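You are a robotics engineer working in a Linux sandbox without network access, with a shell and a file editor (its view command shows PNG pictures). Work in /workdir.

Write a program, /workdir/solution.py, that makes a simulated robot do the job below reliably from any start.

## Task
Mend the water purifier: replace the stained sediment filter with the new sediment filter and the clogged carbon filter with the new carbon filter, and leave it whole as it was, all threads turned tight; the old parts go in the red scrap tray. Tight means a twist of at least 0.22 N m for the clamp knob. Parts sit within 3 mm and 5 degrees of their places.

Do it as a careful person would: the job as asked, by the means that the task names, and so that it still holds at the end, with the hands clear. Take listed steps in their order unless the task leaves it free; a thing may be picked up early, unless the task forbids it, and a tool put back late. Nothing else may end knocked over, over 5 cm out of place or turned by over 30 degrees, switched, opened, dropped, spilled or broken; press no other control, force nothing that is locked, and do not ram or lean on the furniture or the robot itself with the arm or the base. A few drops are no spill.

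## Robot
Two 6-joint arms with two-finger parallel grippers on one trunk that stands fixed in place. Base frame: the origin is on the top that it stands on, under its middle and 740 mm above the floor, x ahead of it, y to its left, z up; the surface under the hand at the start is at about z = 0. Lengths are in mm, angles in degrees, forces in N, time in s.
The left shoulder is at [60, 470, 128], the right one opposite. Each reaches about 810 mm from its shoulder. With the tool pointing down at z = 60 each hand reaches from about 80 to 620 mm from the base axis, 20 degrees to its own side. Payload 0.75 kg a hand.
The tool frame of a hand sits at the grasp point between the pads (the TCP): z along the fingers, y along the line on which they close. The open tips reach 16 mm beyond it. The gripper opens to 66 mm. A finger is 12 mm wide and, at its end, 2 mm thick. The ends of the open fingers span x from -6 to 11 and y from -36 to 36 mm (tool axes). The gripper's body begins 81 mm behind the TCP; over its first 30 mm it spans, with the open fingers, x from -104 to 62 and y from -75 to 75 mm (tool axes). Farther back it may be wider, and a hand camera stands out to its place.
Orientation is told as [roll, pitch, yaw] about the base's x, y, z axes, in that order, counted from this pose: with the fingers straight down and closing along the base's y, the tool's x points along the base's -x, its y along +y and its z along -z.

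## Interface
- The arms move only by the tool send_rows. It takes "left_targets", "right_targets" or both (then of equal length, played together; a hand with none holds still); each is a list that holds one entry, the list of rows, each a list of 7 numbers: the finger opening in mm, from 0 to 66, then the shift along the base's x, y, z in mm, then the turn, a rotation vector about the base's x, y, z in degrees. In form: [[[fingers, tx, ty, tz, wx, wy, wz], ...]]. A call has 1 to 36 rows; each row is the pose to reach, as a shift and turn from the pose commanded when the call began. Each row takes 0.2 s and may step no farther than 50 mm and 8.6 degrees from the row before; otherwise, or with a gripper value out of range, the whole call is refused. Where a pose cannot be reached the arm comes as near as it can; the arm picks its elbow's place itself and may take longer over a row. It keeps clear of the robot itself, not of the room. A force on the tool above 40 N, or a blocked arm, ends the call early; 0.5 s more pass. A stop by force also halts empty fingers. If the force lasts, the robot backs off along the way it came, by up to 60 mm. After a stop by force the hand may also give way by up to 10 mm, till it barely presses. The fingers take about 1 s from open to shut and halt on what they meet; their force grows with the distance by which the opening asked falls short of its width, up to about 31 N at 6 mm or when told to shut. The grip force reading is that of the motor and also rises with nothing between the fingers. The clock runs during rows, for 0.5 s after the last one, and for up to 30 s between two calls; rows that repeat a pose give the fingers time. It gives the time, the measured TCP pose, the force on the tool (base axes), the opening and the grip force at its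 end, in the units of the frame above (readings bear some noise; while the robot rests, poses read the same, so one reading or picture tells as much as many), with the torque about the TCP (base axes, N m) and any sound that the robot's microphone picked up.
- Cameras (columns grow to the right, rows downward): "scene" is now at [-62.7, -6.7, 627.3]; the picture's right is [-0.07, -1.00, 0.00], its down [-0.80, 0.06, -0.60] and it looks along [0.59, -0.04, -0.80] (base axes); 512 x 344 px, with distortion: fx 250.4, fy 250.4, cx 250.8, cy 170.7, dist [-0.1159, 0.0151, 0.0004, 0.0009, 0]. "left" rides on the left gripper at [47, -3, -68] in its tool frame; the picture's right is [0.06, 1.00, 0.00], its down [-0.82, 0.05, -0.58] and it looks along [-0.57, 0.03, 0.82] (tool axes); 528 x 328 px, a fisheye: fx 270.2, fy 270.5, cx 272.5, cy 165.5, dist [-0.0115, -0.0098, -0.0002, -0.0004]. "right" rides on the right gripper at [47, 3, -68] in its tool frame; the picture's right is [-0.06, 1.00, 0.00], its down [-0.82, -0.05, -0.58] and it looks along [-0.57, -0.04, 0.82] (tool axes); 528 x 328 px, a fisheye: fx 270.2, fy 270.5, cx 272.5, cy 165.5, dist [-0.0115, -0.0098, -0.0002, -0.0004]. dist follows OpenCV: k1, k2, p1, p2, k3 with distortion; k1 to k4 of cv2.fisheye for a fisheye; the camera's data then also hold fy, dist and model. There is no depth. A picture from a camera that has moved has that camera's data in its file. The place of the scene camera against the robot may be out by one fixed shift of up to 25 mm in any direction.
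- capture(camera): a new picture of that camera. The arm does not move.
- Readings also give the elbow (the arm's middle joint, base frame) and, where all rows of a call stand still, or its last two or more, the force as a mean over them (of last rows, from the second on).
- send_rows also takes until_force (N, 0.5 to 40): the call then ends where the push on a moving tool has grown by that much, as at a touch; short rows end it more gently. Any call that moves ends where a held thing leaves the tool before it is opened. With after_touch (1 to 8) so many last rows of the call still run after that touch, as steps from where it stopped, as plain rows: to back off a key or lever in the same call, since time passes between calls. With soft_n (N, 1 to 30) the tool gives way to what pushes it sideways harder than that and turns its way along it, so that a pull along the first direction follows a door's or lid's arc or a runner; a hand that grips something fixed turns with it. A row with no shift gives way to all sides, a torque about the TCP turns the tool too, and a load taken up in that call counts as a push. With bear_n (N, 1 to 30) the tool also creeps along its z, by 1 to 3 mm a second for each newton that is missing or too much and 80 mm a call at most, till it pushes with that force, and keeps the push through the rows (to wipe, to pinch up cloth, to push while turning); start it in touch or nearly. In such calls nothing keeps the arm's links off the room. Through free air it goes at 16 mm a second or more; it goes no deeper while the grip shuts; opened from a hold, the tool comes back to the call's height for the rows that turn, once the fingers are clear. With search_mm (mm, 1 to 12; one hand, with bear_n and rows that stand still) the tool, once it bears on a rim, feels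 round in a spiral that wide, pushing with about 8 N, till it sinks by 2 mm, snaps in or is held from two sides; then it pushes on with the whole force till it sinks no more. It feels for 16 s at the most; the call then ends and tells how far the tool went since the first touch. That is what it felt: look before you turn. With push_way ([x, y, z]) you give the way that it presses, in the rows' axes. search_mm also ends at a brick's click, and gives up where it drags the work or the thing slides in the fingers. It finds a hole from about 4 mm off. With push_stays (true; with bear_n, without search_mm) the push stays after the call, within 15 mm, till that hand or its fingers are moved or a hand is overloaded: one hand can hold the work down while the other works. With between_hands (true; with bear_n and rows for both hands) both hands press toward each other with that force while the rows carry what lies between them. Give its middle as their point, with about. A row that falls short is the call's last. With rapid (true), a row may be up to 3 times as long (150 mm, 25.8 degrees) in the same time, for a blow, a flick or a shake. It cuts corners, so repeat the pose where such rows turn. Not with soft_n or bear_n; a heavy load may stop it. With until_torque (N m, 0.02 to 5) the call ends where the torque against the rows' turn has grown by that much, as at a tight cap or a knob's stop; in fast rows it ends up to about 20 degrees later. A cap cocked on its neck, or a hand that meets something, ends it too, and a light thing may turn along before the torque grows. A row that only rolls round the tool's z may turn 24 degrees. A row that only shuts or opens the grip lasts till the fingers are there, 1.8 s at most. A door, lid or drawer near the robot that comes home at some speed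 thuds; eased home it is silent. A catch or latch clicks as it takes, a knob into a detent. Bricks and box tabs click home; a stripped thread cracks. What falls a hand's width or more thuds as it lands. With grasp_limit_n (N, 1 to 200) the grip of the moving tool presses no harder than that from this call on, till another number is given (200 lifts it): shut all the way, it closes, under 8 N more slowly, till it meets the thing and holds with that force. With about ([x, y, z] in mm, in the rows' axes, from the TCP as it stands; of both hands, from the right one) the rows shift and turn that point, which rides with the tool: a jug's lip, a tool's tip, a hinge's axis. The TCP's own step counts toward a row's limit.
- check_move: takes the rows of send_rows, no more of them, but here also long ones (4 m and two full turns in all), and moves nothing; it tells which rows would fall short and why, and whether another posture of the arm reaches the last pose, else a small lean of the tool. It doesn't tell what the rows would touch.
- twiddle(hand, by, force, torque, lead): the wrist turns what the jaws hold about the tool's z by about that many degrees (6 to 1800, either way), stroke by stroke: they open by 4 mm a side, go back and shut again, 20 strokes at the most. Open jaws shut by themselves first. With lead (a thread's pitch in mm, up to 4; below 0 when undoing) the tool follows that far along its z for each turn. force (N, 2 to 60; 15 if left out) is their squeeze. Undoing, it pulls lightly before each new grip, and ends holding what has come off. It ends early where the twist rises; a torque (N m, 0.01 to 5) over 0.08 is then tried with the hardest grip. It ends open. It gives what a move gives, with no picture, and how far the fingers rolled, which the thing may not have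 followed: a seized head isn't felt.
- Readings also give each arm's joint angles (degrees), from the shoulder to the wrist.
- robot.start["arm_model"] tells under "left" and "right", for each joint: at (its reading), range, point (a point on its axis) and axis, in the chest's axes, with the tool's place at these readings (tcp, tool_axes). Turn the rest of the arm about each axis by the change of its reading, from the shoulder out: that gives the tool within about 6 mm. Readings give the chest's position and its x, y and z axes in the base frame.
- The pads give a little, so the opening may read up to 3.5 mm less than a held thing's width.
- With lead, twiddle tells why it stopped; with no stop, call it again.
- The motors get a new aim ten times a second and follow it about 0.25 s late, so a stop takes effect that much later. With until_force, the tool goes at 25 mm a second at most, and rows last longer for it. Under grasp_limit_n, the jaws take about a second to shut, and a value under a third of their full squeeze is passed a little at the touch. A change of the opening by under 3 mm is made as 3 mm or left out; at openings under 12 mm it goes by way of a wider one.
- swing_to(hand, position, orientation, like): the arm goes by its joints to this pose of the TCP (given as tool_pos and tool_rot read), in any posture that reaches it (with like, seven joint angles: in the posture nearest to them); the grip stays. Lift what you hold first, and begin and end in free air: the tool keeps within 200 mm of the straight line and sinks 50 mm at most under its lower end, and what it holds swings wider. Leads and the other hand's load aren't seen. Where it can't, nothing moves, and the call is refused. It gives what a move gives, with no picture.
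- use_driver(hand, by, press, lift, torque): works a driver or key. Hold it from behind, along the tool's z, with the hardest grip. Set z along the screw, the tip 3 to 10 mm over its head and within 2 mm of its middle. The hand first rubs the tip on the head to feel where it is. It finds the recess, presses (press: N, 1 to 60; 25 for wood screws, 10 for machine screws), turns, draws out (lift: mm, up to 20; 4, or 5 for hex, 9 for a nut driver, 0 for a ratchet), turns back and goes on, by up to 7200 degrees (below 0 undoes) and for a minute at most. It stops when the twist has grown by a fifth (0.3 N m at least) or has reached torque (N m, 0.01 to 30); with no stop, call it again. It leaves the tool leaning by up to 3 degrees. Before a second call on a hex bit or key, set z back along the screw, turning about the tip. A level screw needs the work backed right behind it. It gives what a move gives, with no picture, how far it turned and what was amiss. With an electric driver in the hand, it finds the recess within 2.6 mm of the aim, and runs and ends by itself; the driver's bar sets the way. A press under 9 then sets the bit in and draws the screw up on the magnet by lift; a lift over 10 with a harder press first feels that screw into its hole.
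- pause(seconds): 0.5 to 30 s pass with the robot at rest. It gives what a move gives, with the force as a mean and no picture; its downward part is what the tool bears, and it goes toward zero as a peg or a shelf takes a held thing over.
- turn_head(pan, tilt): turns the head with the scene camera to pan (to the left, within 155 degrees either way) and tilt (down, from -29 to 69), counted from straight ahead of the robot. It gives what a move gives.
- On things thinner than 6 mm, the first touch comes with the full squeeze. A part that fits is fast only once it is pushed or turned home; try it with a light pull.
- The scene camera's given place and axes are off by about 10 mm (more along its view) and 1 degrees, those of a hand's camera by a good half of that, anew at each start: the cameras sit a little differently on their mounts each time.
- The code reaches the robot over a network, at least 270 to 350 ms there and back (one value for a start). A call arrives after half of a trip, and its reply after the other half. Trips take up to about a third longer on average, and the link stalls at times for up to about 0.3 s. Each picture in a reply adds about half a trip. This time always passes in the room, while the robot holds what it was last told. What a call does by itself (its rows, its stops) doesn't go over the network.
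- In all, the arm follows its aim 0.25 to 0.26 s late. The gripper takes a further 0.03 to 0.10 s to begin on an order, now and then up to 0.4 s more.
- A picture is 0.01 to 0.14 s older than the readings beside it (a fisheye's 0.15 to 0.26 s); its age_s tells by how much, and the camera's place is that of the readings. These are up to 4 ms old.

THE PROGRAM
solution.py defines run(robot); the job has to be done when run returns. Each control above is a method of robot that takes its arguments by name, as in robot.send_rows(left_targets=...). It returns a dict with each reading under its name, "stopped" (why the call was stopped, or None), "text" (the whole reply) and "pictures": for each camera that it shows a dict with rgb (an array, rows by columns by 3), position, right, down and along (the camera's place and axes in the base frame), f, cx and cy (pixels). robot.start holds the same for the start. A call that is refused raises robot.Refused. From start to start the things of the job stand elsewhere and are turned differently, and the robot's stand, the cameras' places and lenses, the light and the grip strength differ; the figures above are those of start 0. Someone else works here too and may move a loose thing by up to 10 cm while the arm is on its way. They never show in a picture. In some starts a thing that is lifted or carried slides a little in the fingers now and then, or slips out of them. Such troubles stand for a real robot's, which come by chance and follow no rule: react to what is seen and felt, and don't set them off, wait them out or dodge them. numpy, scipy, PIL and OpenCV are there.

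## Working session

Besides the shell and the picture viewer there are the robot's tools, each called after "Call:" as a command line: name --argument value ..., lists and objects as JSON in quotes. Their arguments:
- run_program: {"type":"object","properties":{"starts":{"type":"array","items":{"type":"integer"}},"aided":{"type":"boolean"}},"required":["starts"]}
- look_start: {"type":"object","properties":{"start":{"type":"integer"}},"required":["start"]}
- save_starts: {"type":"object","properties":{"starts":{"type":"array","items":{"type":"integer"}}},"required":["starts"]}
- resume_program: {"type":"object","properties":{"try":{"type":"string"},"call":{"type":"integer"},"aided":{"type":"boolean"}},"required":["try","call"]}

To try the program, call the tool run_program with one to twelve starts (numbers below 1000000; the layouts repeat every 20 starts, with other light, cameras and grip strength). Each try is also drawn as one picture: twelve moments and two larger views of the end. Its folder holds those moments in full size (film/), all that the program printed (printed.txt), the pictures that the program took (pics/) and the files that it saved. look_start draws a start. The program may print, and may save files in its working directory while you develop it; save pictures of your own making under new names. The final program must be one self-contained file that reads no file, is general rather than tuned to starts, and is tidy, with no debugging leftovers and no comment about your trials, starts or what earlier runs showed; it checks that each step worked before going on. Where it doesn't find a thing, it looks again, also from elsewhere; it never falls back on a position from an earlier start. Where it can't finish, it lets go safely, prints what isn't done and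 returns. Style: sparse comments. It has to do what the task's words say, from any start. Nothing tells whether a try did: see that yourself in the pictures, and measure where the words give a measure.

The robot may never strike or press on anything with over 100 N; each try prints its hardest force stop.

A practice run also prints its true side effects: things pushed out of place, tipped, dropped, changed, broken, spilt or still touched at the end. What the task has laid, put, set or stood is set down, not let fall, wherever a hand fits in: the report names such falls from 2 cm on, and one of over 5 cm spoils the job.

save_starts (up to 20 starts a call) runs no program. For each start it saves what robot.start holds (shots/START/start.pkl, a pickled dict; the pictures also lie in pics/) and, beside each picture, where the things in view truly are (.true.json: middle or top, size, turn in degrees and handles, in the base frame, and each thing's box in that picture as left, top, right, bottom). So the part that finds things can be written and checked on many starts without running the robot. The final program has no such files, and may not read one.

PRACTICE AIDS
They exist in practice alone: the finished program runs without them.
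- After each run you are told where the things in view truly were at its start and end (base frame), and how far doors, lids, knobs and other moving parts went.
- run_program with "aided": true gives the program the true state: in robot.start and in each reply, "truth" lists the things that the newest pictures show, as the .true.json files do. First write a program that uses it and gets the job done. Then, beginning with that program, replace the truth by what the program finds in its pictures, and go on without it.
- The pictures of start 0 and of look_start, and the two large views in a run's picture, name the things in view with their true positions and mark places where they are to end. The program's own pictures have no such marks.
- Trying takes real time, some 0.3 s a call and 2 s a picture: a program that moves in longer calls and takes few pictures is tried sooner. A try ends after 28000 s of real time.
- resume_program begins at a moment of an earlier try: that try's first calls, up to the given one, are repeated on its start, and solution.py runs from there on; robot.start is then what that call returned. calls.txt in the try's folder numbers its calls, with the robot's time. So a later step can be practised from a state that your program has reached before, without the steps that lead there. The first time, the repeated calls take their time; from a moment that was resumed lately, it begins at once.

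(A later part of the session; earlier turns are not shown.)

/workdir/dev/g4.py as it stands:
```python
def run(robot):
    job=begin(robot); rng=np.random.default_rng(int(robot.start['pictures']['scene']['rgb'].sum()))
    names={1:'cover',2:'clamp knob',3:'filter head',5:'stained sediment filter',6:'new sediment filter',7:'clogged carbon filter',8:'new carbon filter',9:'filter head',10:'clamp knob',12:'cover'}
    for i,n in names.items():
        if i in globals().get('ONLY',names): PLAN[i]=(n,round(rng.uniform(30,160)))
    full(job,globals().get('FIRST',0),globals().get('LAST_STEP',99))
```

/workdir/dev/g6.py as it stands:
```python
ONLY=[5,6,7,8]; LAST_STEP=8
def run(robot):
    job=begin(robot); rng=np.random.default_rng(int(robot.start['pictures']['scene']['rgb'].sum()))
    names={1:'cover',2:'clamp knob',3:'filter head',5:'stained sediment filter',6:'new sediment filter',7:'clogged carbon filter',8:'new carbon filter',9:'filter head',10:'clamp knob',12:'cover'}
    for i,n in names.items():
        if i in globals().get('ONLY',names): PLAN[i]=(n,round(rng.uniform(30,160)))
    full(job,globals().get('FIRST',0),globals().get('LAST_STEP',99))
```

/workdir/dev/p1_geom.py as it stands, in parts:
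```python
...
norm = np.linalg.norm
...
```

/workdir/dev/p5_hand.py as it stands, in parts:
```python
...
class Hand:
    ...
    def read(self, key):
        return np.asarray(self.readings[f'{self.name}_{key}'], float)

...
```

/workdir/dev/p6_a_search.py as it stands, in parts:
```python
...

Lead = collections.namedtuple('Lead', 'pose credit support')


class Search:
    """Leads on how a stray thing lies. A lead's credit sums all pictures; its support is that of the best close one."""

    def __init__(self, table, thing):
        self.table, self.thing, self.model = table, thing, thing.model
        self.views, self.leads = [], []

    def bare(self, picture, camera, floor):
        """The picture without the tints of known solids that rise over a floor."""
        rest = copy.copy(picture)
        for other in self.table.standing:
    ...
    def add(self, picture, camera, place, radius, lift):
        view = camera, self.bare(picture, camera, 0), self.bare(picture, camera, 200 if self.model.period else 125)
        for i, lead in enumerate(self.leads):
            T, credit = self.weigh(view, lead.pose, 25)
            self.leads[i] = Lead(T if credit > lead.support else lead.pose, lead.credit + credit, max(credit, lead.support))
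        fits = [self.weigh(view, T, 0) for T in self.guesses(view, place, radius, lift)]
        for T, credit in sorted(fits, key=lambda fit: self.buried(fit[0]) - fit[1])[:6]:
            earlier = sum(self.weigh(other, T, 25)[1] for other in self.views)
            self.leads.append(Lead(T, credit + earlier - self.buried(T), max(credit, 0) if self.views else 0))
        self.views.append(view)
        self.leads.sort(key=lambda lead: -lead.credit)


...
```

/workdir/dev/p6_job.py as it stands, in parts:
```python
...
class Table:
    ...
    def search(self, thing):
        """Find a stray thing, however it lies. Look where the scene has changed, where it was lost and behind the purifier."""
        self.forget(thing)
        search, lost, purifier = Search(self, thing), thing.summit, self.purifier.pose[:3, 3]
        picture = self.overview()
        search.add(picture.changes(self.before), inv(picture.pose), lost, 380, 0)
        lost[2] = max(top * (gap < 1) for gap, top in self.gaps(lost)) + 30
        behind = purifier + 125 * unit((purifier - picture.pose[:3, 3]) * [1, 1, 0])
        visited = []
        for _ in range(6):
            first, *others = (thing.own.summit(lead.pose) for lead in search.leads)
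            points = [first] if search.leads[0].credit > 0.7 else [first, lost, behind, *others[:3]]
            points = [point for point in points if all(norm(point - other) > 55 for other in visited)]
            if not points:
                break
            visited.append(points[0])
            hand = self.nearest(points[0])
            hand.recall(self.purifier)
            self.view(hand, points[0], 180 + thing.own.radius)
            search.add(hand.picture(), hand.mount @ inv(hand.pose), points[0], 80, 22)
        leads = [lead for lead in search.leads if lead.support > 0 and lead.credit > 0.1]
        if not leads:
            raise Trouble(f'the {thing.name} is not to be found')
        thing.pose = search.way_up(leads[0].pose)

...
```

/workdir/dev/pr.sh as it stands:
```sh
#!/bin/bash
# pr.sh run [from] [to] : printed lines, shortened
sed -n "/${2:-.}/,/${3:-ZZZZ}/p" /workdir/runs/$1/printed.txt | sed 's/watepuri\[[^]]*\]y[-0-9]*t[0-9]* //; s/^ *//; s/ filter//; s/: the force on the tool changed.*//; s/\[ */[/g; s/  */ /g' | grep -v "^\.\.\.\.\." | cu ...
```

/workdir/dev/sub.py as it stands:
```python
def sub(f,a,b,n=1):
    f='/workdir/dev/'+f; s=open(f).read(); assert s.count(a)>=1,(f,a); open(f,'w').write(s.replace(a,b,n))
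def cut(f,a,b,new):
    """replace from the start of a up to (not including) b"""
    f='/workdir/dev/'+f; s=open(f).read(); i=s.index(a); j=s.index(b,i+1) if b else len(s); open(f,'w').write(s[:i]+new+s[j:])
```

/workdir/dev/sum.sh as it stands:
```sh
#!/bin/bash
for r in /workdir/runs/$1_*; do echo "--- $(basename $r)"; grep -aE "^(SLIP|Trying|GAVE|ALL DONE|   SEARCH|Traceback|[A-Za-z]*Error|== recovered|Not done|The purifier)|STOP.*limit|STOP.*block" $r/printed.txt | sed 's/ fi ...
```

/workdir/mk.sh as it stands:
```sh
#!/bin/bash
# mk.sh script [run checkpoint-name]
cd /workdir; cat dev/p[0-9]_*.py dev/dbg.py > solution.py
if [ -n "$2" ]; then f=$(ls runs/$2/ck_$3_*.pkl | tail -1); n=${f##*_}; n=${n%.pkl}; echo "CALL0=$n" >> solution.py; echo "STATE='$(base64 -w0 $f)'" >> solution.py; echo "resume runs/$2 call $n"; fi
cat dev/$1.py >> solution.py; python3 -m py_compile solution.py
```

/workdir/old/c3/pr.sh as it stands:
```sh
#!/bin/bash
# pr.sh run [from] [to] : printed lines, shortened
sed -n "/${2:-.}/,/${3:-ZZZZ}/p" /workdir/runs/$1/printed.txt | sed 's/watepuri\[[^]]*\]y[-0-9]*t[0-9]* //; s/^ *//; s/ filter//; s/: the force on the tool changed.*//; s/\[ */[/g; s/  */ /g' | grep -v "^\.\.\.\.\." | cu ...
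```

Call:
resume_program --try "runs/056_start59" --call 145 --aided true

```text
start 59: the program ran to its end; ended at 554 s after 30 calls; force stops 0; side effects: none; picture: runs/057_start59/film.png
truly, at the start (base frame, mm): water purifier middle [333.0, -79.0, 83.0], turned -86.0 degrees; new sediment filter middle [309.0, 331.0, 54.0], turned -143.0 degrees; new carbon filter middle [340.0, 262.0, 54.0], turned -86.0 degrees; mineral filter middle [366.0, -11.0, 76.0], turned -86.0 degrees; purifier cover middle [331.0, -51.0, 164.0], turned -86.0 degrees; stained sediment filter middle [290.0, -16.0, 76.0], turned -86.0 degrees; clogged carbon filter middle [296.0, -92.0, 76.0], turned -86.0 degrees; scrap top [340.0, -333.0, 4.0], turned -55.0 degrees; red scrap tray middle [340.0, -333.0, 15.0], turned -55.0 degrees; purifier leaflet middle [561.0, 42.0, 133.0], turned -94.0 degrees; purple spares tray middle [338.0, 298.0, 7.0], turned -86.0 degrees
truly, at the end (base frame, mm): water purifier middle [333.0, -79.0, 83.0], turned -86.0 degrees; new sediment filter middle [309.0, 331.0, 54.0], turned -143.0 degrees; new carbon filter middle [340.0, 262.0, 54.0], turned -86.0 degrees; membrane filter middle [372.0, -86.0, 76.0], turned -86.0 degrees; mineral filter middle [366.0, -10.0, 76.0], turned -86.0 degrees; filter head middle [23.0, -208.0, 17.0], turned -34.0 degrees; purifier cover middle [61.0, 226.0, 39.0], turned -105.0 degrees; clamp knob middle [180.0, -230.0, 11.0], turned -78.0 degrees; stained sediment filter middle [297.0, -31.0, 79.0], turned -84.0 degrees; clogged carbon filter middle [296.0, -92.0, 76.0], turned -86.0 degrees; scrap top [340.0, -333.0, 4.0], turned -55.0 degrees; red scrap tray middle [340.0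, -333.0, 15.0], turned -55.0 degrees; purple spares tray middle [338.0, 298.0, 7.0], turned -86.0 degrees; blue shorts middle [461.0, 528.0, 34.0], its own corners (two of the hem, then the upper outer ends) [[471.0, 574.0, 1.0], [342.0, 565.0, 1.0], [343.0, 460.0, 6.0], [491.0, 435.0, 2.0]], the middle of its top edge [385.0, 508.0, 1.0], 18% lying open
..........................................................................................................................................................................................................................................................................................................................................................................................................................................................................................................................................................................................................................................................................................................................................................................................................................................................................................................................................................................................................................................................................................................................................................................................................................................................................................................................................................................................................................................................................................................................................................................................................................................................................................................................................................................................................................................................................................................................................................................................................................................................................................................................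.........................................................................................................................................................................................................................................................................................................................................................................................................................................................................
```

```bash
cd /workdir; W=190 dev/pr.sh 057_start59
```

```text
== trouble done at call 145, t=402
hunt #150 12s at [256. 23. 160.] 0.15/0.00 [370. 47. 53.] l4 | 0.11/0.00 [410. -142. 26.] l92 | 0.11/0.00 [347. -149. 49.] l26 staisedi[297, -31, 79]y-84t28
hunt #153 12s at [370. 47. 104.] -0.04/0.00 [347. -149. 49.] l26 | -0.04/0.00 [347. -149. 49.] l26 | -0.07/0.00 [418. -13. 73.] l1 staisedi[297, -31, 79]y-84t28
hunt #158 8s at [347. -149. 103.] -0.10/0.00 [295. -151. 58.] l26 | -0.16/0.00 [428. -31. 57.] l5 | -0.21/0.00 [418. -13. 73.] l1 staisedi[297, -31, 79]y-84t28
hunt #163 10s at [256. 23. 56.] 0.22/0.35 [297. -34. 81.] l27 | 0.19/0.32 [297. -34. 81.] l27 | -0.30/0.00 [428. -31. 57.] l5 staisedi[297, -31, 79]y-84t28
hunt #167 16s at [297. -34. 134.] 0.23/0.35 [297. -34. 81.] l27 | 0.21/0.32 [297. -34. 81.] l27 | -0.31/0.03 [289. -84. 92.] l2 staisedi[297, -31, 79]y-84t28
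hunt #170 11s at [451. -60. 0.] 0.23/0.35 [297. -34. 81.] l27 | 0.20/0.32 [297. -34. 81.] l27 | -0.42/0.03 [289. -84. 92.] l2 staisedi[297, -31, 79]y-84t28
hunt #173 18s at [418. -13. 124.] -0.02/0.35 [297. -34. 81.] l27 | -0.04/0.32 [297. -34. 81.] l27 | -0.58/0.03 [289. -84. 92.] l2 staisedi[297, -31, 79]y-84t28
SEARCH #173 117s stained sediment [255.8 22.6 109.5] lean 0 staisedi[297, -31, 79]y-84t28
TROUBLE the stained sediment is not to be found
== again done at call 173, t=530
newsedi[309, 331, 54]y-143t0 newcarb[340, 262, 54]y-86t0 membfilt[372, -86, 76]y-86t0 minefilt[366, -10, 76]y-86t0 filthead[23, -208, 17]y-34t0 puricove[61, 226, 39]y-105t0 clamknob[180, -23
```

```bash
cd /workdir; python3 - <<'E'
import glob,re,numpy as np,collections
T=collections.defaultdict(list);F=collections.defaultdict(list)
for r in sorted(glob.glob('runs/04[89]_*')+glob.glob('runs/05[0-9]_*')):
    seen=set()
    for l in open(r+'/printed.txt',errors='ignore'):
        if 'hunt #' not in l: continue
        t=re.search(r'([a-z]+)\[(-?\d+), (-?\d+), (-?\d+)\]y\S+t(\d+)',l)
        if not t: continue
        c=np.array(t.groups()[1:4],float)
        for m in re.finditer(r'(-?[\d.]+)/(-?[\d.]+) \[([^\]]+)\] l(\d+)',l):
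            p=np.array(m[3].split(),float); ok=np.linalg.norm(p-c)<35
            key=(t[1],tuple(c),ok,m[2])
            if key in seen or float(m[2])==0: continue
            seen.add(key); (T if ok else F)[t[1]].append(float(m[2]))
for k in T: print(k,'true',np.percentile(T[k],[0,25,50,100]).round(2),'false',sorted(F[k])[::-1][:8])
E
```

```text
puricove true [0.11 0.61 0.65 0.81] false [0.64, 0.63, 0.07, 0.01]
clamknob true [0.03 0.11 0.16 0.6 ] false [0.24, 0.14, 0.07, 0.03, 0.01]
filthead true [0.15 0.32 0.64 0.9 ] false []
staisedi true [0.02 0.05 0.08 0.35] false [0.19, 0.15, 0.09, 0.06, 0.06, 0.05, 0.05, 0.03]
newsedi true [0.45 0.49 0.54 0.69] false []
clogcarb true [0.13 0.19 0.26 0.65] false [0.04, 0.01]
newcarb true [0.5  0.5  0.51 0.52] false [0.04]
```

```bash
cd /workdir; python3 - <<'E'
exec(open('dev/sub.py').read())
sub('p6_a_search.py','''Lead = collections.namedtuple('Lead', 'pose credit support')


class Search:
    """Leads on how a stray thing lies. A lead's credit sums all pictures; its support is that of the best close one."""
''','''class Lead(collections.namedtuple('Lead', 'pose credit support')):
    """How a stray thing may lie. The credit sums all pictures; the support is that of the best close one."""

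    @property
    def worth(self):
        return self.credit + self.support


class Search:
''')
sub('p6_a_search.py','''class Search:

''','''class Search:
''')
sub('p6_a_search.py','key=lambda lead: -lead.credit','key=lambda lead: -lead.worth')
sub('p6_job.py','''            points = [first] if search.leads[0].credit > 0.7 else [first, lost, behind, *others[:3]]
''','''            sure = search.leads[0].credit > 0.7 or search.leads[0].support > 0.3
            points = [first] if sure else [first, lost, behind, *others[:3]]
''')
sub('p6_job.py','lead.support > 0 and lead.credit > 0.1]','lead.support > 0 and lead.worth > 0.15]')
E
./mk.sh g2 056_start59 lean
```

```text
resume runs/056_start59 call 145
```

Call:
resume_program --try "runs/056_start59" --call 145 --aided true

```text
start 59: the program ran to its end; ended at 586 s after 51 calls; force stops 0; side effects: none; picture: runs/058_start59/film.png
truly, at the start (base frame, mm): water purifier middle [333.0, -79.0, 83.0], turned -86.0 degrees; new sediment filter middle [309.0, 331.0, 54.0], turned -143.0 degrees; new carbon filter middle [340.0, 262.0, 54.0], turned -86.0 degrees; mineral filter middle [366.0, -11.0, 76.0], turned -86.0 degrees; purifier cover middle [331.0, -51.0, 164.0], turned -86.0 degrees; stained sediment filter middle [290.0, -16.0, 76.0], turned -86.0 degrees; clogged carbon filter middle [296.0, -92.0, 76.0], turned -86.0 degrees; scrap top [340.0, -333.0, 4.0], turned -55.0 degrees; red scrap tray middle [340.0, -333.0, 15.0], turned -55.0 degrees; purifier leaflet middle [561.0, 42.0, 133.0], turned -94.0 degrees; purple spares tray middle [338.0, 298.0, 7.0], turned -86.0 degrees
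truly, at the end (base frame, mm): water purifier middle [333.0, -79.0, 83.0], turned -86.0 degrees; new sediment filter middle [309.0, 331.0, 54.0], turned -143.0 degrees; new carbon filter middle [340.0, 262.0, 54.0], turned -86.0 degrees; membrane filter middle [372.0, -86.0, 76.0], turned -86.0 degrees; mineral filter middle [366.0, -10.0, 76.0], turned -86.0 degrees; filter head middle [23.0, -208.0, 17.0], turned -34.0 degrees; purifier cover middle [61.0, 226.0, 39.0], turned -105.0 degrees; clamp knob middle [180.0, -230.0, 11.0], turned -78.0 degrees; stained sediment filter middle [140.0, -75.0, 50.0], turned -123.0 degrees; clogged carbon filter middle [296.0, -92.0, 76.0], turned -86.0 degrees; scrap top [340.0, -333.0, 4.0], turned -55.0 degrees; red scrap tray middle [340.0, -333.0, 15.0], turned -55.0 degrees; purple spares tray middle [338.0, 298.0, 7.0], turned -86.0 degrees; blue shorts middle [461.0, 528.0, 34.0], its own corners (two of the hem, then the upper outer ends) [[471.0, 574.0, 1.0], [342.0, 565.0, 1.0], [343.0, 460.0, 6.0], [491.0, 435.0, 2.0]], the middle of its top edge [385.0, 508.0, 1.0], 18% lying open
...........................................................................................................................................................................................................................................................................................................................................................................................................................................................................................................................................................................................................................................................................................................................................................................................................................................................................................................................................................................................................................................................................................................................................................................................................................................................................................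........................................................................................................................................................................................................................................................................................................................................................................................................................................................................................................................................................................................................................................................................................................................................................................................................................................................................................................................................................................................................................................................................................................................................................................................................................................................................................................
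```

```bash
cd /workdir; W=170 dev/pr.sh 058_start59 | grep -v hunt
```

```text
== trouble done at call 145, t=402
SEARCH #171 89s stained sediment [296.8 -33.5 80.6] lean 27 staisedi[297, -31, 79]y-84t28
choose left stained sediment cost 31 spin -14 lean 11 0.5s
choose left stained sediment cost 35 spin 25 lean 49 0.0s
choose left stained sediment cost 785 spin 2 lean 113 0.5s
choose left stained sediment cost 61 spin -166 lean 43 0.0s
choose right stained sediment cost 21 spin 46 lean 7 0.5s
choose right stained sediment cost 47 spin -133 lean 47 0.0s
choose right stained sediment cost 847 spin -141 lean 113 0.5s
choose right stained sediment cost 38 spin 48 lean 43 0.0s
look #173 r stained sediment ok q0.72 c1.00 0.6s [291.4 -19.3 80.4] l28 d [-14.1 -0.5 -7.1 -2.4 0.9 -0. ] staisedi[297, -31, 79]y-84t28
choose right stained sediment cost 17 spin 57 lean 2 0.5s
look #175 r stained sediment ok q0.87 c1.00 0.5s [292.4 -18.7 78.9] l28 d [1.2 2.8 -1.3 1.8 -0.5 -2.5] staisedi[297, -31, 79]y-84t28
look #179 r stained sediment ok q0.75 c1.00 0.2s [293. -20.1 79. ] l27 d [2.2 0.1 0.8 0.2 -1.2 -0. ] staisedi[297, -31, 79]y-84t28
close_in #179 t547 right [298.2 -28.5 118.5] z [-0.7 -0.9 -57.3] q6 -52.8 F [-0.6 0.2 1.1] Tz 0.06 w 64.3
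seize #180 t550 right [297.3 -28.4 118.5] z [-0.8 -1. -57.3] q6 -52.8 F [-0.6 -1.1 1.1] Tz -0.01 w 43.0
lift #181 t552 right [296.5 -29.2 141.8] z [-1.5 -1.8 -57.2] q6 -53.1 F [-1.6 -2.9 -5. ] Tz -0.05 w 43.0
carry #183 t558 right [144.5 -58.8 118.6] z [-7. -25. -51.1] q6 3.5 F [1.2 -0.1 -2.3] Tz 0.13 w 43.0
inspect #184 stained sediment ok [-35. -0.1 82.3] axis [27.6 0.1] at [142.6 -64.4 29.4] y-105.0 staisedi[144, -73, 79]y-123t1
bear 5.3 #186 t564 right [142. -61.4 94.4] z [-7.2 -26. -50.5] q6 3.9 F [0.6 0.5 1.9] Tz 0.05 w 43.0
bear 0.2 #187 t566 right [141.8 -60.8 89.3] z [-7.2 -25.9 -50.6] q6 4.0 F [2. 5.8 8.1] Tz 0.06 w 43.0
bear 0.2 #188 t568 right [141.7 -60.8 89.3] z [-7.2 -25.9 -50.6] q6 4.1 F [1.6 2.4 4.2] Tz 0.08 w 43.0
look #191 r stained sediment ok q0.88 c1.00 0.2s [138.2 -66.7] y-105.0 d [-1.2 1.5] skew [5.4 -2.9] rise 4.9 staisedi[140, -75, 50]y-123t0
look #194 r purifier ok q0.71 c0.80 2.1s [330.4 -36.5] y-86.2 d [2.7 2. ] skew [4.9 -2.8] rise 2.8 filthead[23, -208, 17]y-34t0 clamknob[180, -230, 11]y-78t0
== recovered done at call 194, t=578
newsedi[309, 331, 54]y-143t0 newcarb[340, 262, 54]y-86t0 membfilt[372, -86, 76]y-86t0 minefilt[366, -10, 76]y-86t0 filthead[23, -208, 17]y-34t0 puricove[61, 226, 39]y-105
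```

```bash
cd /workdir; (echo "ONLY=[5,7,9,10]"; cat dev/g4.py) > dev/g6.py; ./mk.sh g6
```

```text
(no output)
```

Call:
run_program --starts '[62,63,64,65]' --aided true

```text
start 62: the program ran to its end; ended at 1749 s after 555 calls; force stops 0; side effects: none; picture: runs/059_start62/film.png
truly, at the start (base frame, mm): water purifier middle [251.0, -89.0, 83.0], turned -39.0 degrees; new sediment filter middle [286.0, 212.0, 54.0], turned 13.0 degrees; new carbon filter middle [350.0, 154.0, 54.0], turned -57.0 degrees; membrane filter middle [283.0, -66.0, 76.0], turned -39.0 degrees; mineral filter middle [224.0, -18.0, 76.0], turned -39.0 degrees; purifier cover middle [229.0, -72.0, 164.0], turned -39.0 degrees; stained sediment filter middle [176.0, -77.0, 76.0], turned -39.0 degrees; clogged carbon filter middle [235.0, -125.0, 76.0], turned -39.0 degrees; scrap top [284.0, -423.0, 4.0], turned -52.0 degrees; blue shorts middle [461.0, 428.0, 34.0], its own corners (two of the hem, then the upper outer ends) [[471.0, 474.0, 1.0], [342.0, 465.0, 1.0], [343.0, 361.0, 6.0], [491.0, 335.0, 2.0]], the middle of its top edge [385.0, 408.0, 1.0], 18% lying open; red scrap tray middle [284.0, -423.0, 15.0], turned -52.0 degrees; purifier leaflet middle [562.0, -102.0, 133.0], turned -88.0 degrees; purple spares tray middle [330.0, 185.0, 7.0], turned -57.0 degrees
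truly, at the end (base frame, mm): water purifier middle [251.0, -89.0, 83.0], turned -39.0 degrees; new sediment filter middle [176.0, -77.0, 76.0], turned -93.0 degrees; new carbon filter middle [235.0, -125.0, 76.0], turned -121.0 degrees; membrane filter middle [283.0, -66.0, 76.0], turned -39.0 degrees; mineral filter middle [224.0, -18.0, 76.0], turned -39.0 degrees; filter head middle [230.0, -72.0, 136.0], turned -38.0 degrees; purifier cover middle [13.0, 219.0, 39.0], turned -79.0 degrees; clamp knob middle [42.0, 50.0, 11.0], turned -77.0 degrees; stained sediment filter middle [322.0, -439.0, 54.0], turned -36.0 degrees; clogged carbon filter middle [245.0, -422.0, 54.0], turned -69.0 degrees; scrap top [284.0, -423.0, 4.0], turned -52.0 degrees; red scrap tray middle [284.0, -423.0, 15.0], turned -52.0 degrees; blue shorts middle [461.0, 428.0, 34.0], its own corners (two of the hem, then the upper outer ends) [[471.0, 474.0, 1.0], [342.0, 465.0, 1.0], [343.0, 361.0, 6.0], [491.0, 335.0, 2.0]], the middle of its top edge [385.0, 408.0, 1.0], 18% lying open; purple spares tray middle [328.0, 187.0, 7.0], turned -58.0 degrees
............................................................................................................................................................................................................................................................................................................................................................................................................................................................................................................................................................................................................................................................................................................................................................................................................................................................................................................................................................................................................................................................................................................................................................................................................................................................................................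.......................................................................................................................................................................................................................................................................................................................................................................................................................................................................................................................................................................................................................................................................................................................................................................................................................................................................................................................................................................................................................................................................................................................................................................................................................................................................................................

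start 63: the program ran to its end; ended at 4095 s after 1440 calls; force stops 0; side effects: none; picture: runs/059_start63/film.png
truly, at the start (base frame, mm): water purifier middle [336.0, 4.0, 83.0], turned -137.0 degrees; new sediment filter middle [381.0, 331.0, 54.0], turned -111.0 degrees; new carbon filter middle [374.0, 255.0, 54.0], turned -89.0 degrees; membrane filter middle [354.0, -31.0, 76.0], turned -137.0 degrees; purifier cover middle [356.0, 23.0, 164.0], turned -137.0 degrees; stained sediment filter middle [358.0, 76.0, 76.0], turned -137.0 degrees; clogged carbon filter middle [302.0, 24.0, 76.0], turned -137.0 degrees; scrap top [364.0, -238.0, 4.0], turned -112.0 degrees; red scrap tray middle [364.0, -238.0, 15.0], turned -112.0 degrees; purple spares tray middle [373.0, 291.0, 7.0], turned -89.0 degrees; purifier leaflet middle [600.0, 92.0, 133.0], turned -94.0 degrees
truly, at the end (base frame, mm): water purifier middle [336.0, 4.0, 83.0], turned -137.0 degrees; new sediment filter middle [358.0, 76.0, 76.0], turned -164.0 degrees; new carbon filter middle [302.0, 25.0, 76.0], turned -98.0 degrees; membrane filter middle [354.0, -31.0, 76.0], turned -137.0 degrees; filter head middle [356.0, 23.0, 136.0], turned -138.0 degrees; purifier cover middle [15.0, -236.0, 39.0], turned -85.0 degrees; clamp knob middle [356.0, 22.0, 163.0], turned 56.0 degrees; stained sediment filter middle [404.0, -225.0, 54.0], turned 122.0 degrees; clogged carbon filter middle [333.0, -260.0, 54.0], turned 56.0 degrees; scrap top [365.0, -238.0, 4.0], turned -112.0 degrees; purple spares tray middle [373.0, 291.0, 7.0], turned -89.0 degrees; red scrap tray middle [365.0, -238.0, 15.0], turned -112.0 degrees; blue shorts middle [511.0, 528.0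, 34.0], its own corners (two of the hem, then the upper outer ends) [[521.0, 574.0, 1.0], [392.0, 565.0, 1.0], [393.0, 460.0, 6.0], [541.0, 435.0, 2.0]], the middle of its top edge [435.0, 508.0, 1.0], 18% lying open
......................................................................................................................................................................................................................................................................................................................................................................................................................................................................................................................................................................................................................................................................................................................................................................................................................................................................................................................................................................................................................................................................................................................................................................................................................................................................................................................................................................................................................................................................................................................................................................................................................................................................................................................................................................................................................................................................................................................................................................................................................................................................................................................................................................................................................................................................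.............................................................................................................................................................................................................................................................................................................................

start 64: the program ran to its end; ended at 1674 s after 518 calls; force stops 0; side effects: none; picture: runs/059_start64/film.png
truly, at the start (base frame, mm): water purifier middle [289.0, 56.0, 83.0], turned -82.0 degrees; new sediment filter middle [285.0, 332.0, 54.0], turned -94.0 degrees; new carbon filter middle [281.0, 261.0, 54.0], turned -94.0 degrees; membrane filter middle [328.0, 52.0, 76.0], turned -82.0 degrees; mineral filter middle [318.0, 127.0, 76.0], turned -82.0 degrees; filter head middle [285.0, 84.0, 135.0], turned -82.0 degrees; purifier cover middle [285.0, 84.0, 164.0], turned -82.0 degrees; stained sediment filter middle [242.0, 116.0, 76.0], turned -82.0 degrees; clogged carbon filter middle [253.0, 41.0, 76.0], turned -82.0 degrees; scrap top [226.0, -266.0, 4.0], turned -82.0 degrees; purple spares tray middle [283.0, 296.0, 7.0], turned -94.0 degrees; red scrap tray middle [226.0, -266.0, 15.0], turned -82.0 degrees; purifier leaflet middle [504.0, -56.0, 133.0], turned -89.0 degrees; blue shorts middle [411.0, 528.0, 34.0], its own corners (two of the hem, then the upper outer ends) [[421.0, 574.0, 1.0], [292.0, 565.0, 1.0], [293.0, 461.0, 6.0], [441.0, 435.0, 2.0]], the middle of its top edge [335.0, 508.0, 1.0], 18% lying open
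truly, at the end (base frame, mm): water purifier middle [289.0, 56.0, 83.0], turned -82.0 degrees; new sediment filter middle [242.0, 115.0, 76.0], turned -83.0 degrees; new carbon filter middle [254.0, 41.0, 76.0], turned -127.0 degrees; membrane filter middle [328.0, 52.0, 76.0], turned -82.0 degrees; mineral filter middle [318.0, 127.0, 76.0], turned -82.0 degrees; filter head middle [286.0, 84.0, 136.0], turned -172.0 degrees; purifier cover middle [23.0, -188.0, 39.0], turned -90.0 degrees; clamp knob middle [115.0, -115.0, 11.0], turned 26.0 degrees; stained sediment filter middle [256.0, -236.0, 54.0], turned 76.0 degrees; clogged carbon filter middle [210.0, -299.0, 54.0], turned 168.0 degrees; scrap top [226.0, -266.0, 4.0], turned -82.0 degrees; purple spares tray middle [283.0, 296.0, 7.0], turned -94.0 degrees; red scrap tray middle [226.0, -266.0, 15.0], turned -82.0 degrees; blue shorts middle [411.0, 528.0, 34.0], its own corners (two of the hem, then the upper outer ends) [[421.0, 574.0, 1.0], [292.0, 565.0, 1.0], [293.0, 461.0, 6.0], [441.0, 435.0, 2.0]], the middle of its top edge [335.0, 508.0, 1.0], 18% lying open
..............................................................................................................................................................................................................................................................................................................................................................................................................................................................................................................................................................................................................................................................................................................................................................................................................................................................................................................................................................................................................................................................................................................................................................................................................................................................................................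.....................................................................................................................................................................................................................................................................................................................................................................................................................................................................................................................................................................................................................................................................................................................................................................................................................................................................................................................................................................................................................................................................................................................................................................................................................................................................................................

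start 65: the program ran to its end; ended at 2328 s after 847 calls; force stops 0; side effects: none; picture: runs/059_start65/film.png
truly, at the start (base frame, mm): water purifier middle [365.0, 1.0, 83.0], turned -130.0 degrees; new sediment filter middle [360.0, 324.0, 54.0], turned -86.0 degrees; new carbon filter middle [365.0, 252.0, 54.0], turned -86.0 degrees; membrane filter middle [388.0, -32.0, 76.0], turned -130.0 degrees; purifier cover middle [383.0, 22.0, 164.0], turned -130.0 degrees; stained sediment filter middle [378.0, 75.0, 76.0], turned -130.0 degrees; clogged carbon filter middle [329.0, 17.0, 76.0], turned -130.0 degrees; scrap top [407.0, -240.0, 4.0], turned -77.0 degrees; purple spares tray middle [363.0, 288.0, 7.0], turned -86.0 degrees; red scrap tray middle [407.0, -240.0, 15.0], turned -77.0 degrees; purifier leaflet middle [616.0, 23.0, 133.0], turned -88.0 degrees
truly, at the end (base frame, mm): water purifier middle [365.0, 1.0, 83.0], turned -130.0 degrees; new sediment filter middle [379.0, 75.0, 76.0], turned -129.0 degrees; new carbon filter middle [329.0, 18.0, 76.0], turned -146.0 degrees; membrane filter middle [387.0, -32.0, 76.0], turned -130.0 degrees; filter head middle [383.0, 23.0, 135.0], turned 140.0 degrees; purifier cover middle [383.0, 23.0, 164.0], turned -130.0 degrees; clamp knob middle [383.0, 22.0, 162.0], turned 23.0 degrees; stained sediment filter middle [434.0, -206.0, 54.0], turned 124.0 degrees; clogged carbon filter middle [386.0, -276.0, 54.0], turned 166.0 degrees; scrap top [407.0, -240.0, 4.0], turned -77.0 degrees; purple spares tray middle [363.0, 288.0, 7.0], turned -86.0 degrees; red scrap tray middle [407.0, -240.0, 15.0], turned -77.0 degrees; blue shorts middle [511.0, 528.0, 34.0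], its own corners (two of the hem, then the upper outer ends) [[521.0, 574.0, 1.0], [392.0, 565.0, 1.0], [393.0, 460.0, 6.0], [541.0, 435.0, 2.0]], the middle of its top edge [435.0, 508.0, 1.0], 18% lying open
............................................................................................................................................................................................................................................................................................................................................................................................................................................................................................................................................................................................................................................................................................................................................................................................................................................................................................................................................................................................................................................................................................................................................................................................................................................................................................................................................................................................................................................................................................................................................................................................................................................................................................................................................................................................................................................................................................................................................................................................................................................................................................................................................................................................................................................................................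.......................................................................................................................................................................................................................................................................................................................
```

```bash
cd /workdir; dev/sum.sh 059
```

```text
--- 059_start62
SLIP 143 stained sediment at [151.4 -83.1 55.4] t=375 w 0.0
 SEARCH #157 74s stained sediment [195.8 -74.7 72.8] lean 1 staisedi[176, -77, 76]y-36t0
== recovered 181, t=508
SLIP 265 clogged carbon at [249.8 -162.5 56.8] t=725 w 0.0
 SEARCH #285 109s clogged carbon [248.2 -131.2 76.2] lean 178 clogcarb[234, -125, 76]y-39t0
== recovered 309, t=878
SLIP 403 head at [126.2 -183.7 129. ] t=1117 w 0.0
 SEARCH #412 11s head [91.8 -212.4 15.8] lean 2 filthead[75, -212, 17]y17t0
== recovered 439, t=1201
SLIP 483 clamp knob at [125.3 70.2 108.9] t=1322 w 0.0
 SEARCH #501 148s clamp knob [59. 70.9 -0.1] lean 8 clamknob[42, 50, 11]y-77t180
Trying to put the clamp knob back: the right hand has no way to take the clamp knob.
 SEARCH #516 118s clamp knob [60.1 69.9 -1.6] lean 171 clamknob[42, 50, 11]y-77t180
Trying to put the clamp knob back: the right hand has no way to take the clamp knob.
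 SEARCH #531 98s clamp knob [57.9 71.5 -1. ] lean 8 clamknob[42, 50, 11]y-77t180
Trying to put the clamp knob back: the right hand has no way to take the clamp knob.
 SEARCH #549 141s clamp knob [57.5 72.5 -1.7] lean 172 clamknob[42, 50, 11]y-77t180
Trying to put the clamp knob back: the right hand has no way to take the clamp knob.
GAVE UP put the clamp knob back
--- 059_start63
SLIP 149 stained sediment at [247.3 99.5 28. ] t=397 w 0.0
 SEARCH #165 67s stained sediment [255.1 176. 20.7] lean 90 staisedi[261, 176, 22]y-137t90
== recovered 203, t=567
SLIP 269 clogged carbon at [269.9 2.7 98.6] t=758 w 0.0
 SEARCH #277 31s clogged carbon [153.4 19.8 20.3] lean 90 clogcarb[160, 20, 22]y-86t90
Trying to scrap the clogged carbon: the clogged carbon is not where it was seen.
 SEARCH #295 20s clogged carbon [153.6 20.1 20.2] lean 90 clogcarb[160, 20, 22]y-86t90
Trying to scrap the clogged carbon: the clogged carbon is not where it was seen.
 SEARCH #315 25s clogged carbon [153.7 20.1 20.2] lean 90 clogcarb[160, 20, 22]y-86t90
Trying to scrap the clogged carbon: the clogged carbon is not where it was seen.
 SEARCH #345 18s clogged carbon [153.9 19.8 20.6] lean 90 clogcarb[160, 20, 22]y-86t90
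== recovered 392, t=1165
SLIP 485 head at [177.7 160.5 60.3] t=1406 w 0.0
 SEARCH #494 13s head [117.3 189.5 14.9] lean 1 filthead[121, 191, 17]y-177t0
Trying to put the head back: the head is not where it was seen.
 SEARCH #508 15s head [139.6 93.9 15.3] lean 2 filthead[143, 96, 17]y-178t0
== recovered 534, t=1537
SLIP 589 clamp knob at [185.6 -53.1 128.7] t=1689 w 0.0
 SEARCH #598 35s clamp knob [165.3 -23.6 8.6] lean 1 clamknob[158, -17, 11]y-147t180
== recovered 631, t=1816
Trying to tighten the clamp knob: the clamp knob does not get tight.
== recovered 835, t=2388
Trying to tighten the clamp knob: the clamp knob does not get tight.
== recovered 1003, t=2864
Trying to tighten the clamp knob: the clamp knob does not get tight.
== recovered 1152, t=3279
Trying to tighten the clamp knob: the clamp knob does not get tight.
== recovered 1303, t=3703
Trying to tighten the clamp knob: the clamp knob does not get tight.
GAVE UP tighten the clamp knob
--- 059_start64
SLIP 138 stained sediment at [129.2 95.5 24.8] t=354 w 0.0
 SEARCH #150 60s stained sediment [139.8 55.1 22. ] lean 90 staisedi[143, 62, 22]y-27t90
== recovered 195, t=539
SLIP 253 clogged carbon at [188.1 -85.5 50.9] t=703 w 0.0
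 SEARCH #261 48s clogged carbon [99.4 -18.2 21. ] lean 89 clogcarb[102, -23, 22]y142t90
== recovered 303, t=866
SLIP 364 head at [110.1 170.5 103.6] t=1035 w 0.0
 SEARCH #373 8s head [68.6 200.7 17.7] lean 2 filthead[71, 208, 17]y-111t0
== recovered 398, t=1114
SLIP 440 clamp knob at [224.5 -52.7 144.7] t=1228 w 0.0
 SEARCH #462 161s clamp knob [448.7 80.7 20.4] lean 87 clamknob[115, -115, 11]y26t0
Trying to put the clamp knob back: the left hand has no way to take the clamp knob.
 SEARCH #471 21s clamp knob [505.8 95.6 -8.7] lean 82 clamknob[115, -115, 11]y26t0
Trying to put the clamp knob back: the right hand has no way to take the clamp knob.
 SEARCH #490 196s clamp knob [435.5 76.2 -0.7] lean 6 clamknob[115, -115, 11]y26t0
Trying to put the clamp knob back: the left hand has no way to take the clamp knob.
 SEARCH #508 193s clamp knob [468.6 78.4 1.8] lean 4 clamknob[115, -115, 11]y26t0
Trying to put the clamp knob back: the left hand has no way to take the clamp knob.
GAVE UP put the clamp knob back
--- 059_start65
Trying to unscrew the clamp knob: the clamp knob is not where it was seen.
== recovered 54, t=127
SLIP 311 stained sediment at [247.2 95. 26.9] t=792 w 0.0
 SEARCH #327 91s stained sediment [264.7 149.7 20.9] lean 90 staisedi[278, 155, 22]y-129t90
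== recovered 364, t=968
SLIP 421 clogged carbon at [298.5 11. 53. ] t=1126 w 0.0
 SEARCH #439 73s clogged carbon [318.7 1.2 76.3] lean 2 clogcarb[329, 17, 76]y-128t0
== recovered 466, t=1272
Trying to put the head back: the head is not where it was seen.
== recovered 549, t=1484
Trying to put the head back: the head is not where it was seen.
== recovered 562, t=1523
SLIP 577 head at [67.6 243.6 23.6] t=1566 w 0.0
 SEARCH #586 12s head [32.6 292.8 16.2] lean 1 filthead[41, 295, 17]y-177t0
== recovered 609, t=1644
SLIP 653 clamp knob at [218.7 -39.1 148.4] t=1771 w 0.0
 SEARCH #662 67s clamp knob [131.2 -23.3 10.1] lean 177 clamknob[132, -24, 11]y84t180
== recovered 712, t=1952
ALL DONE
```

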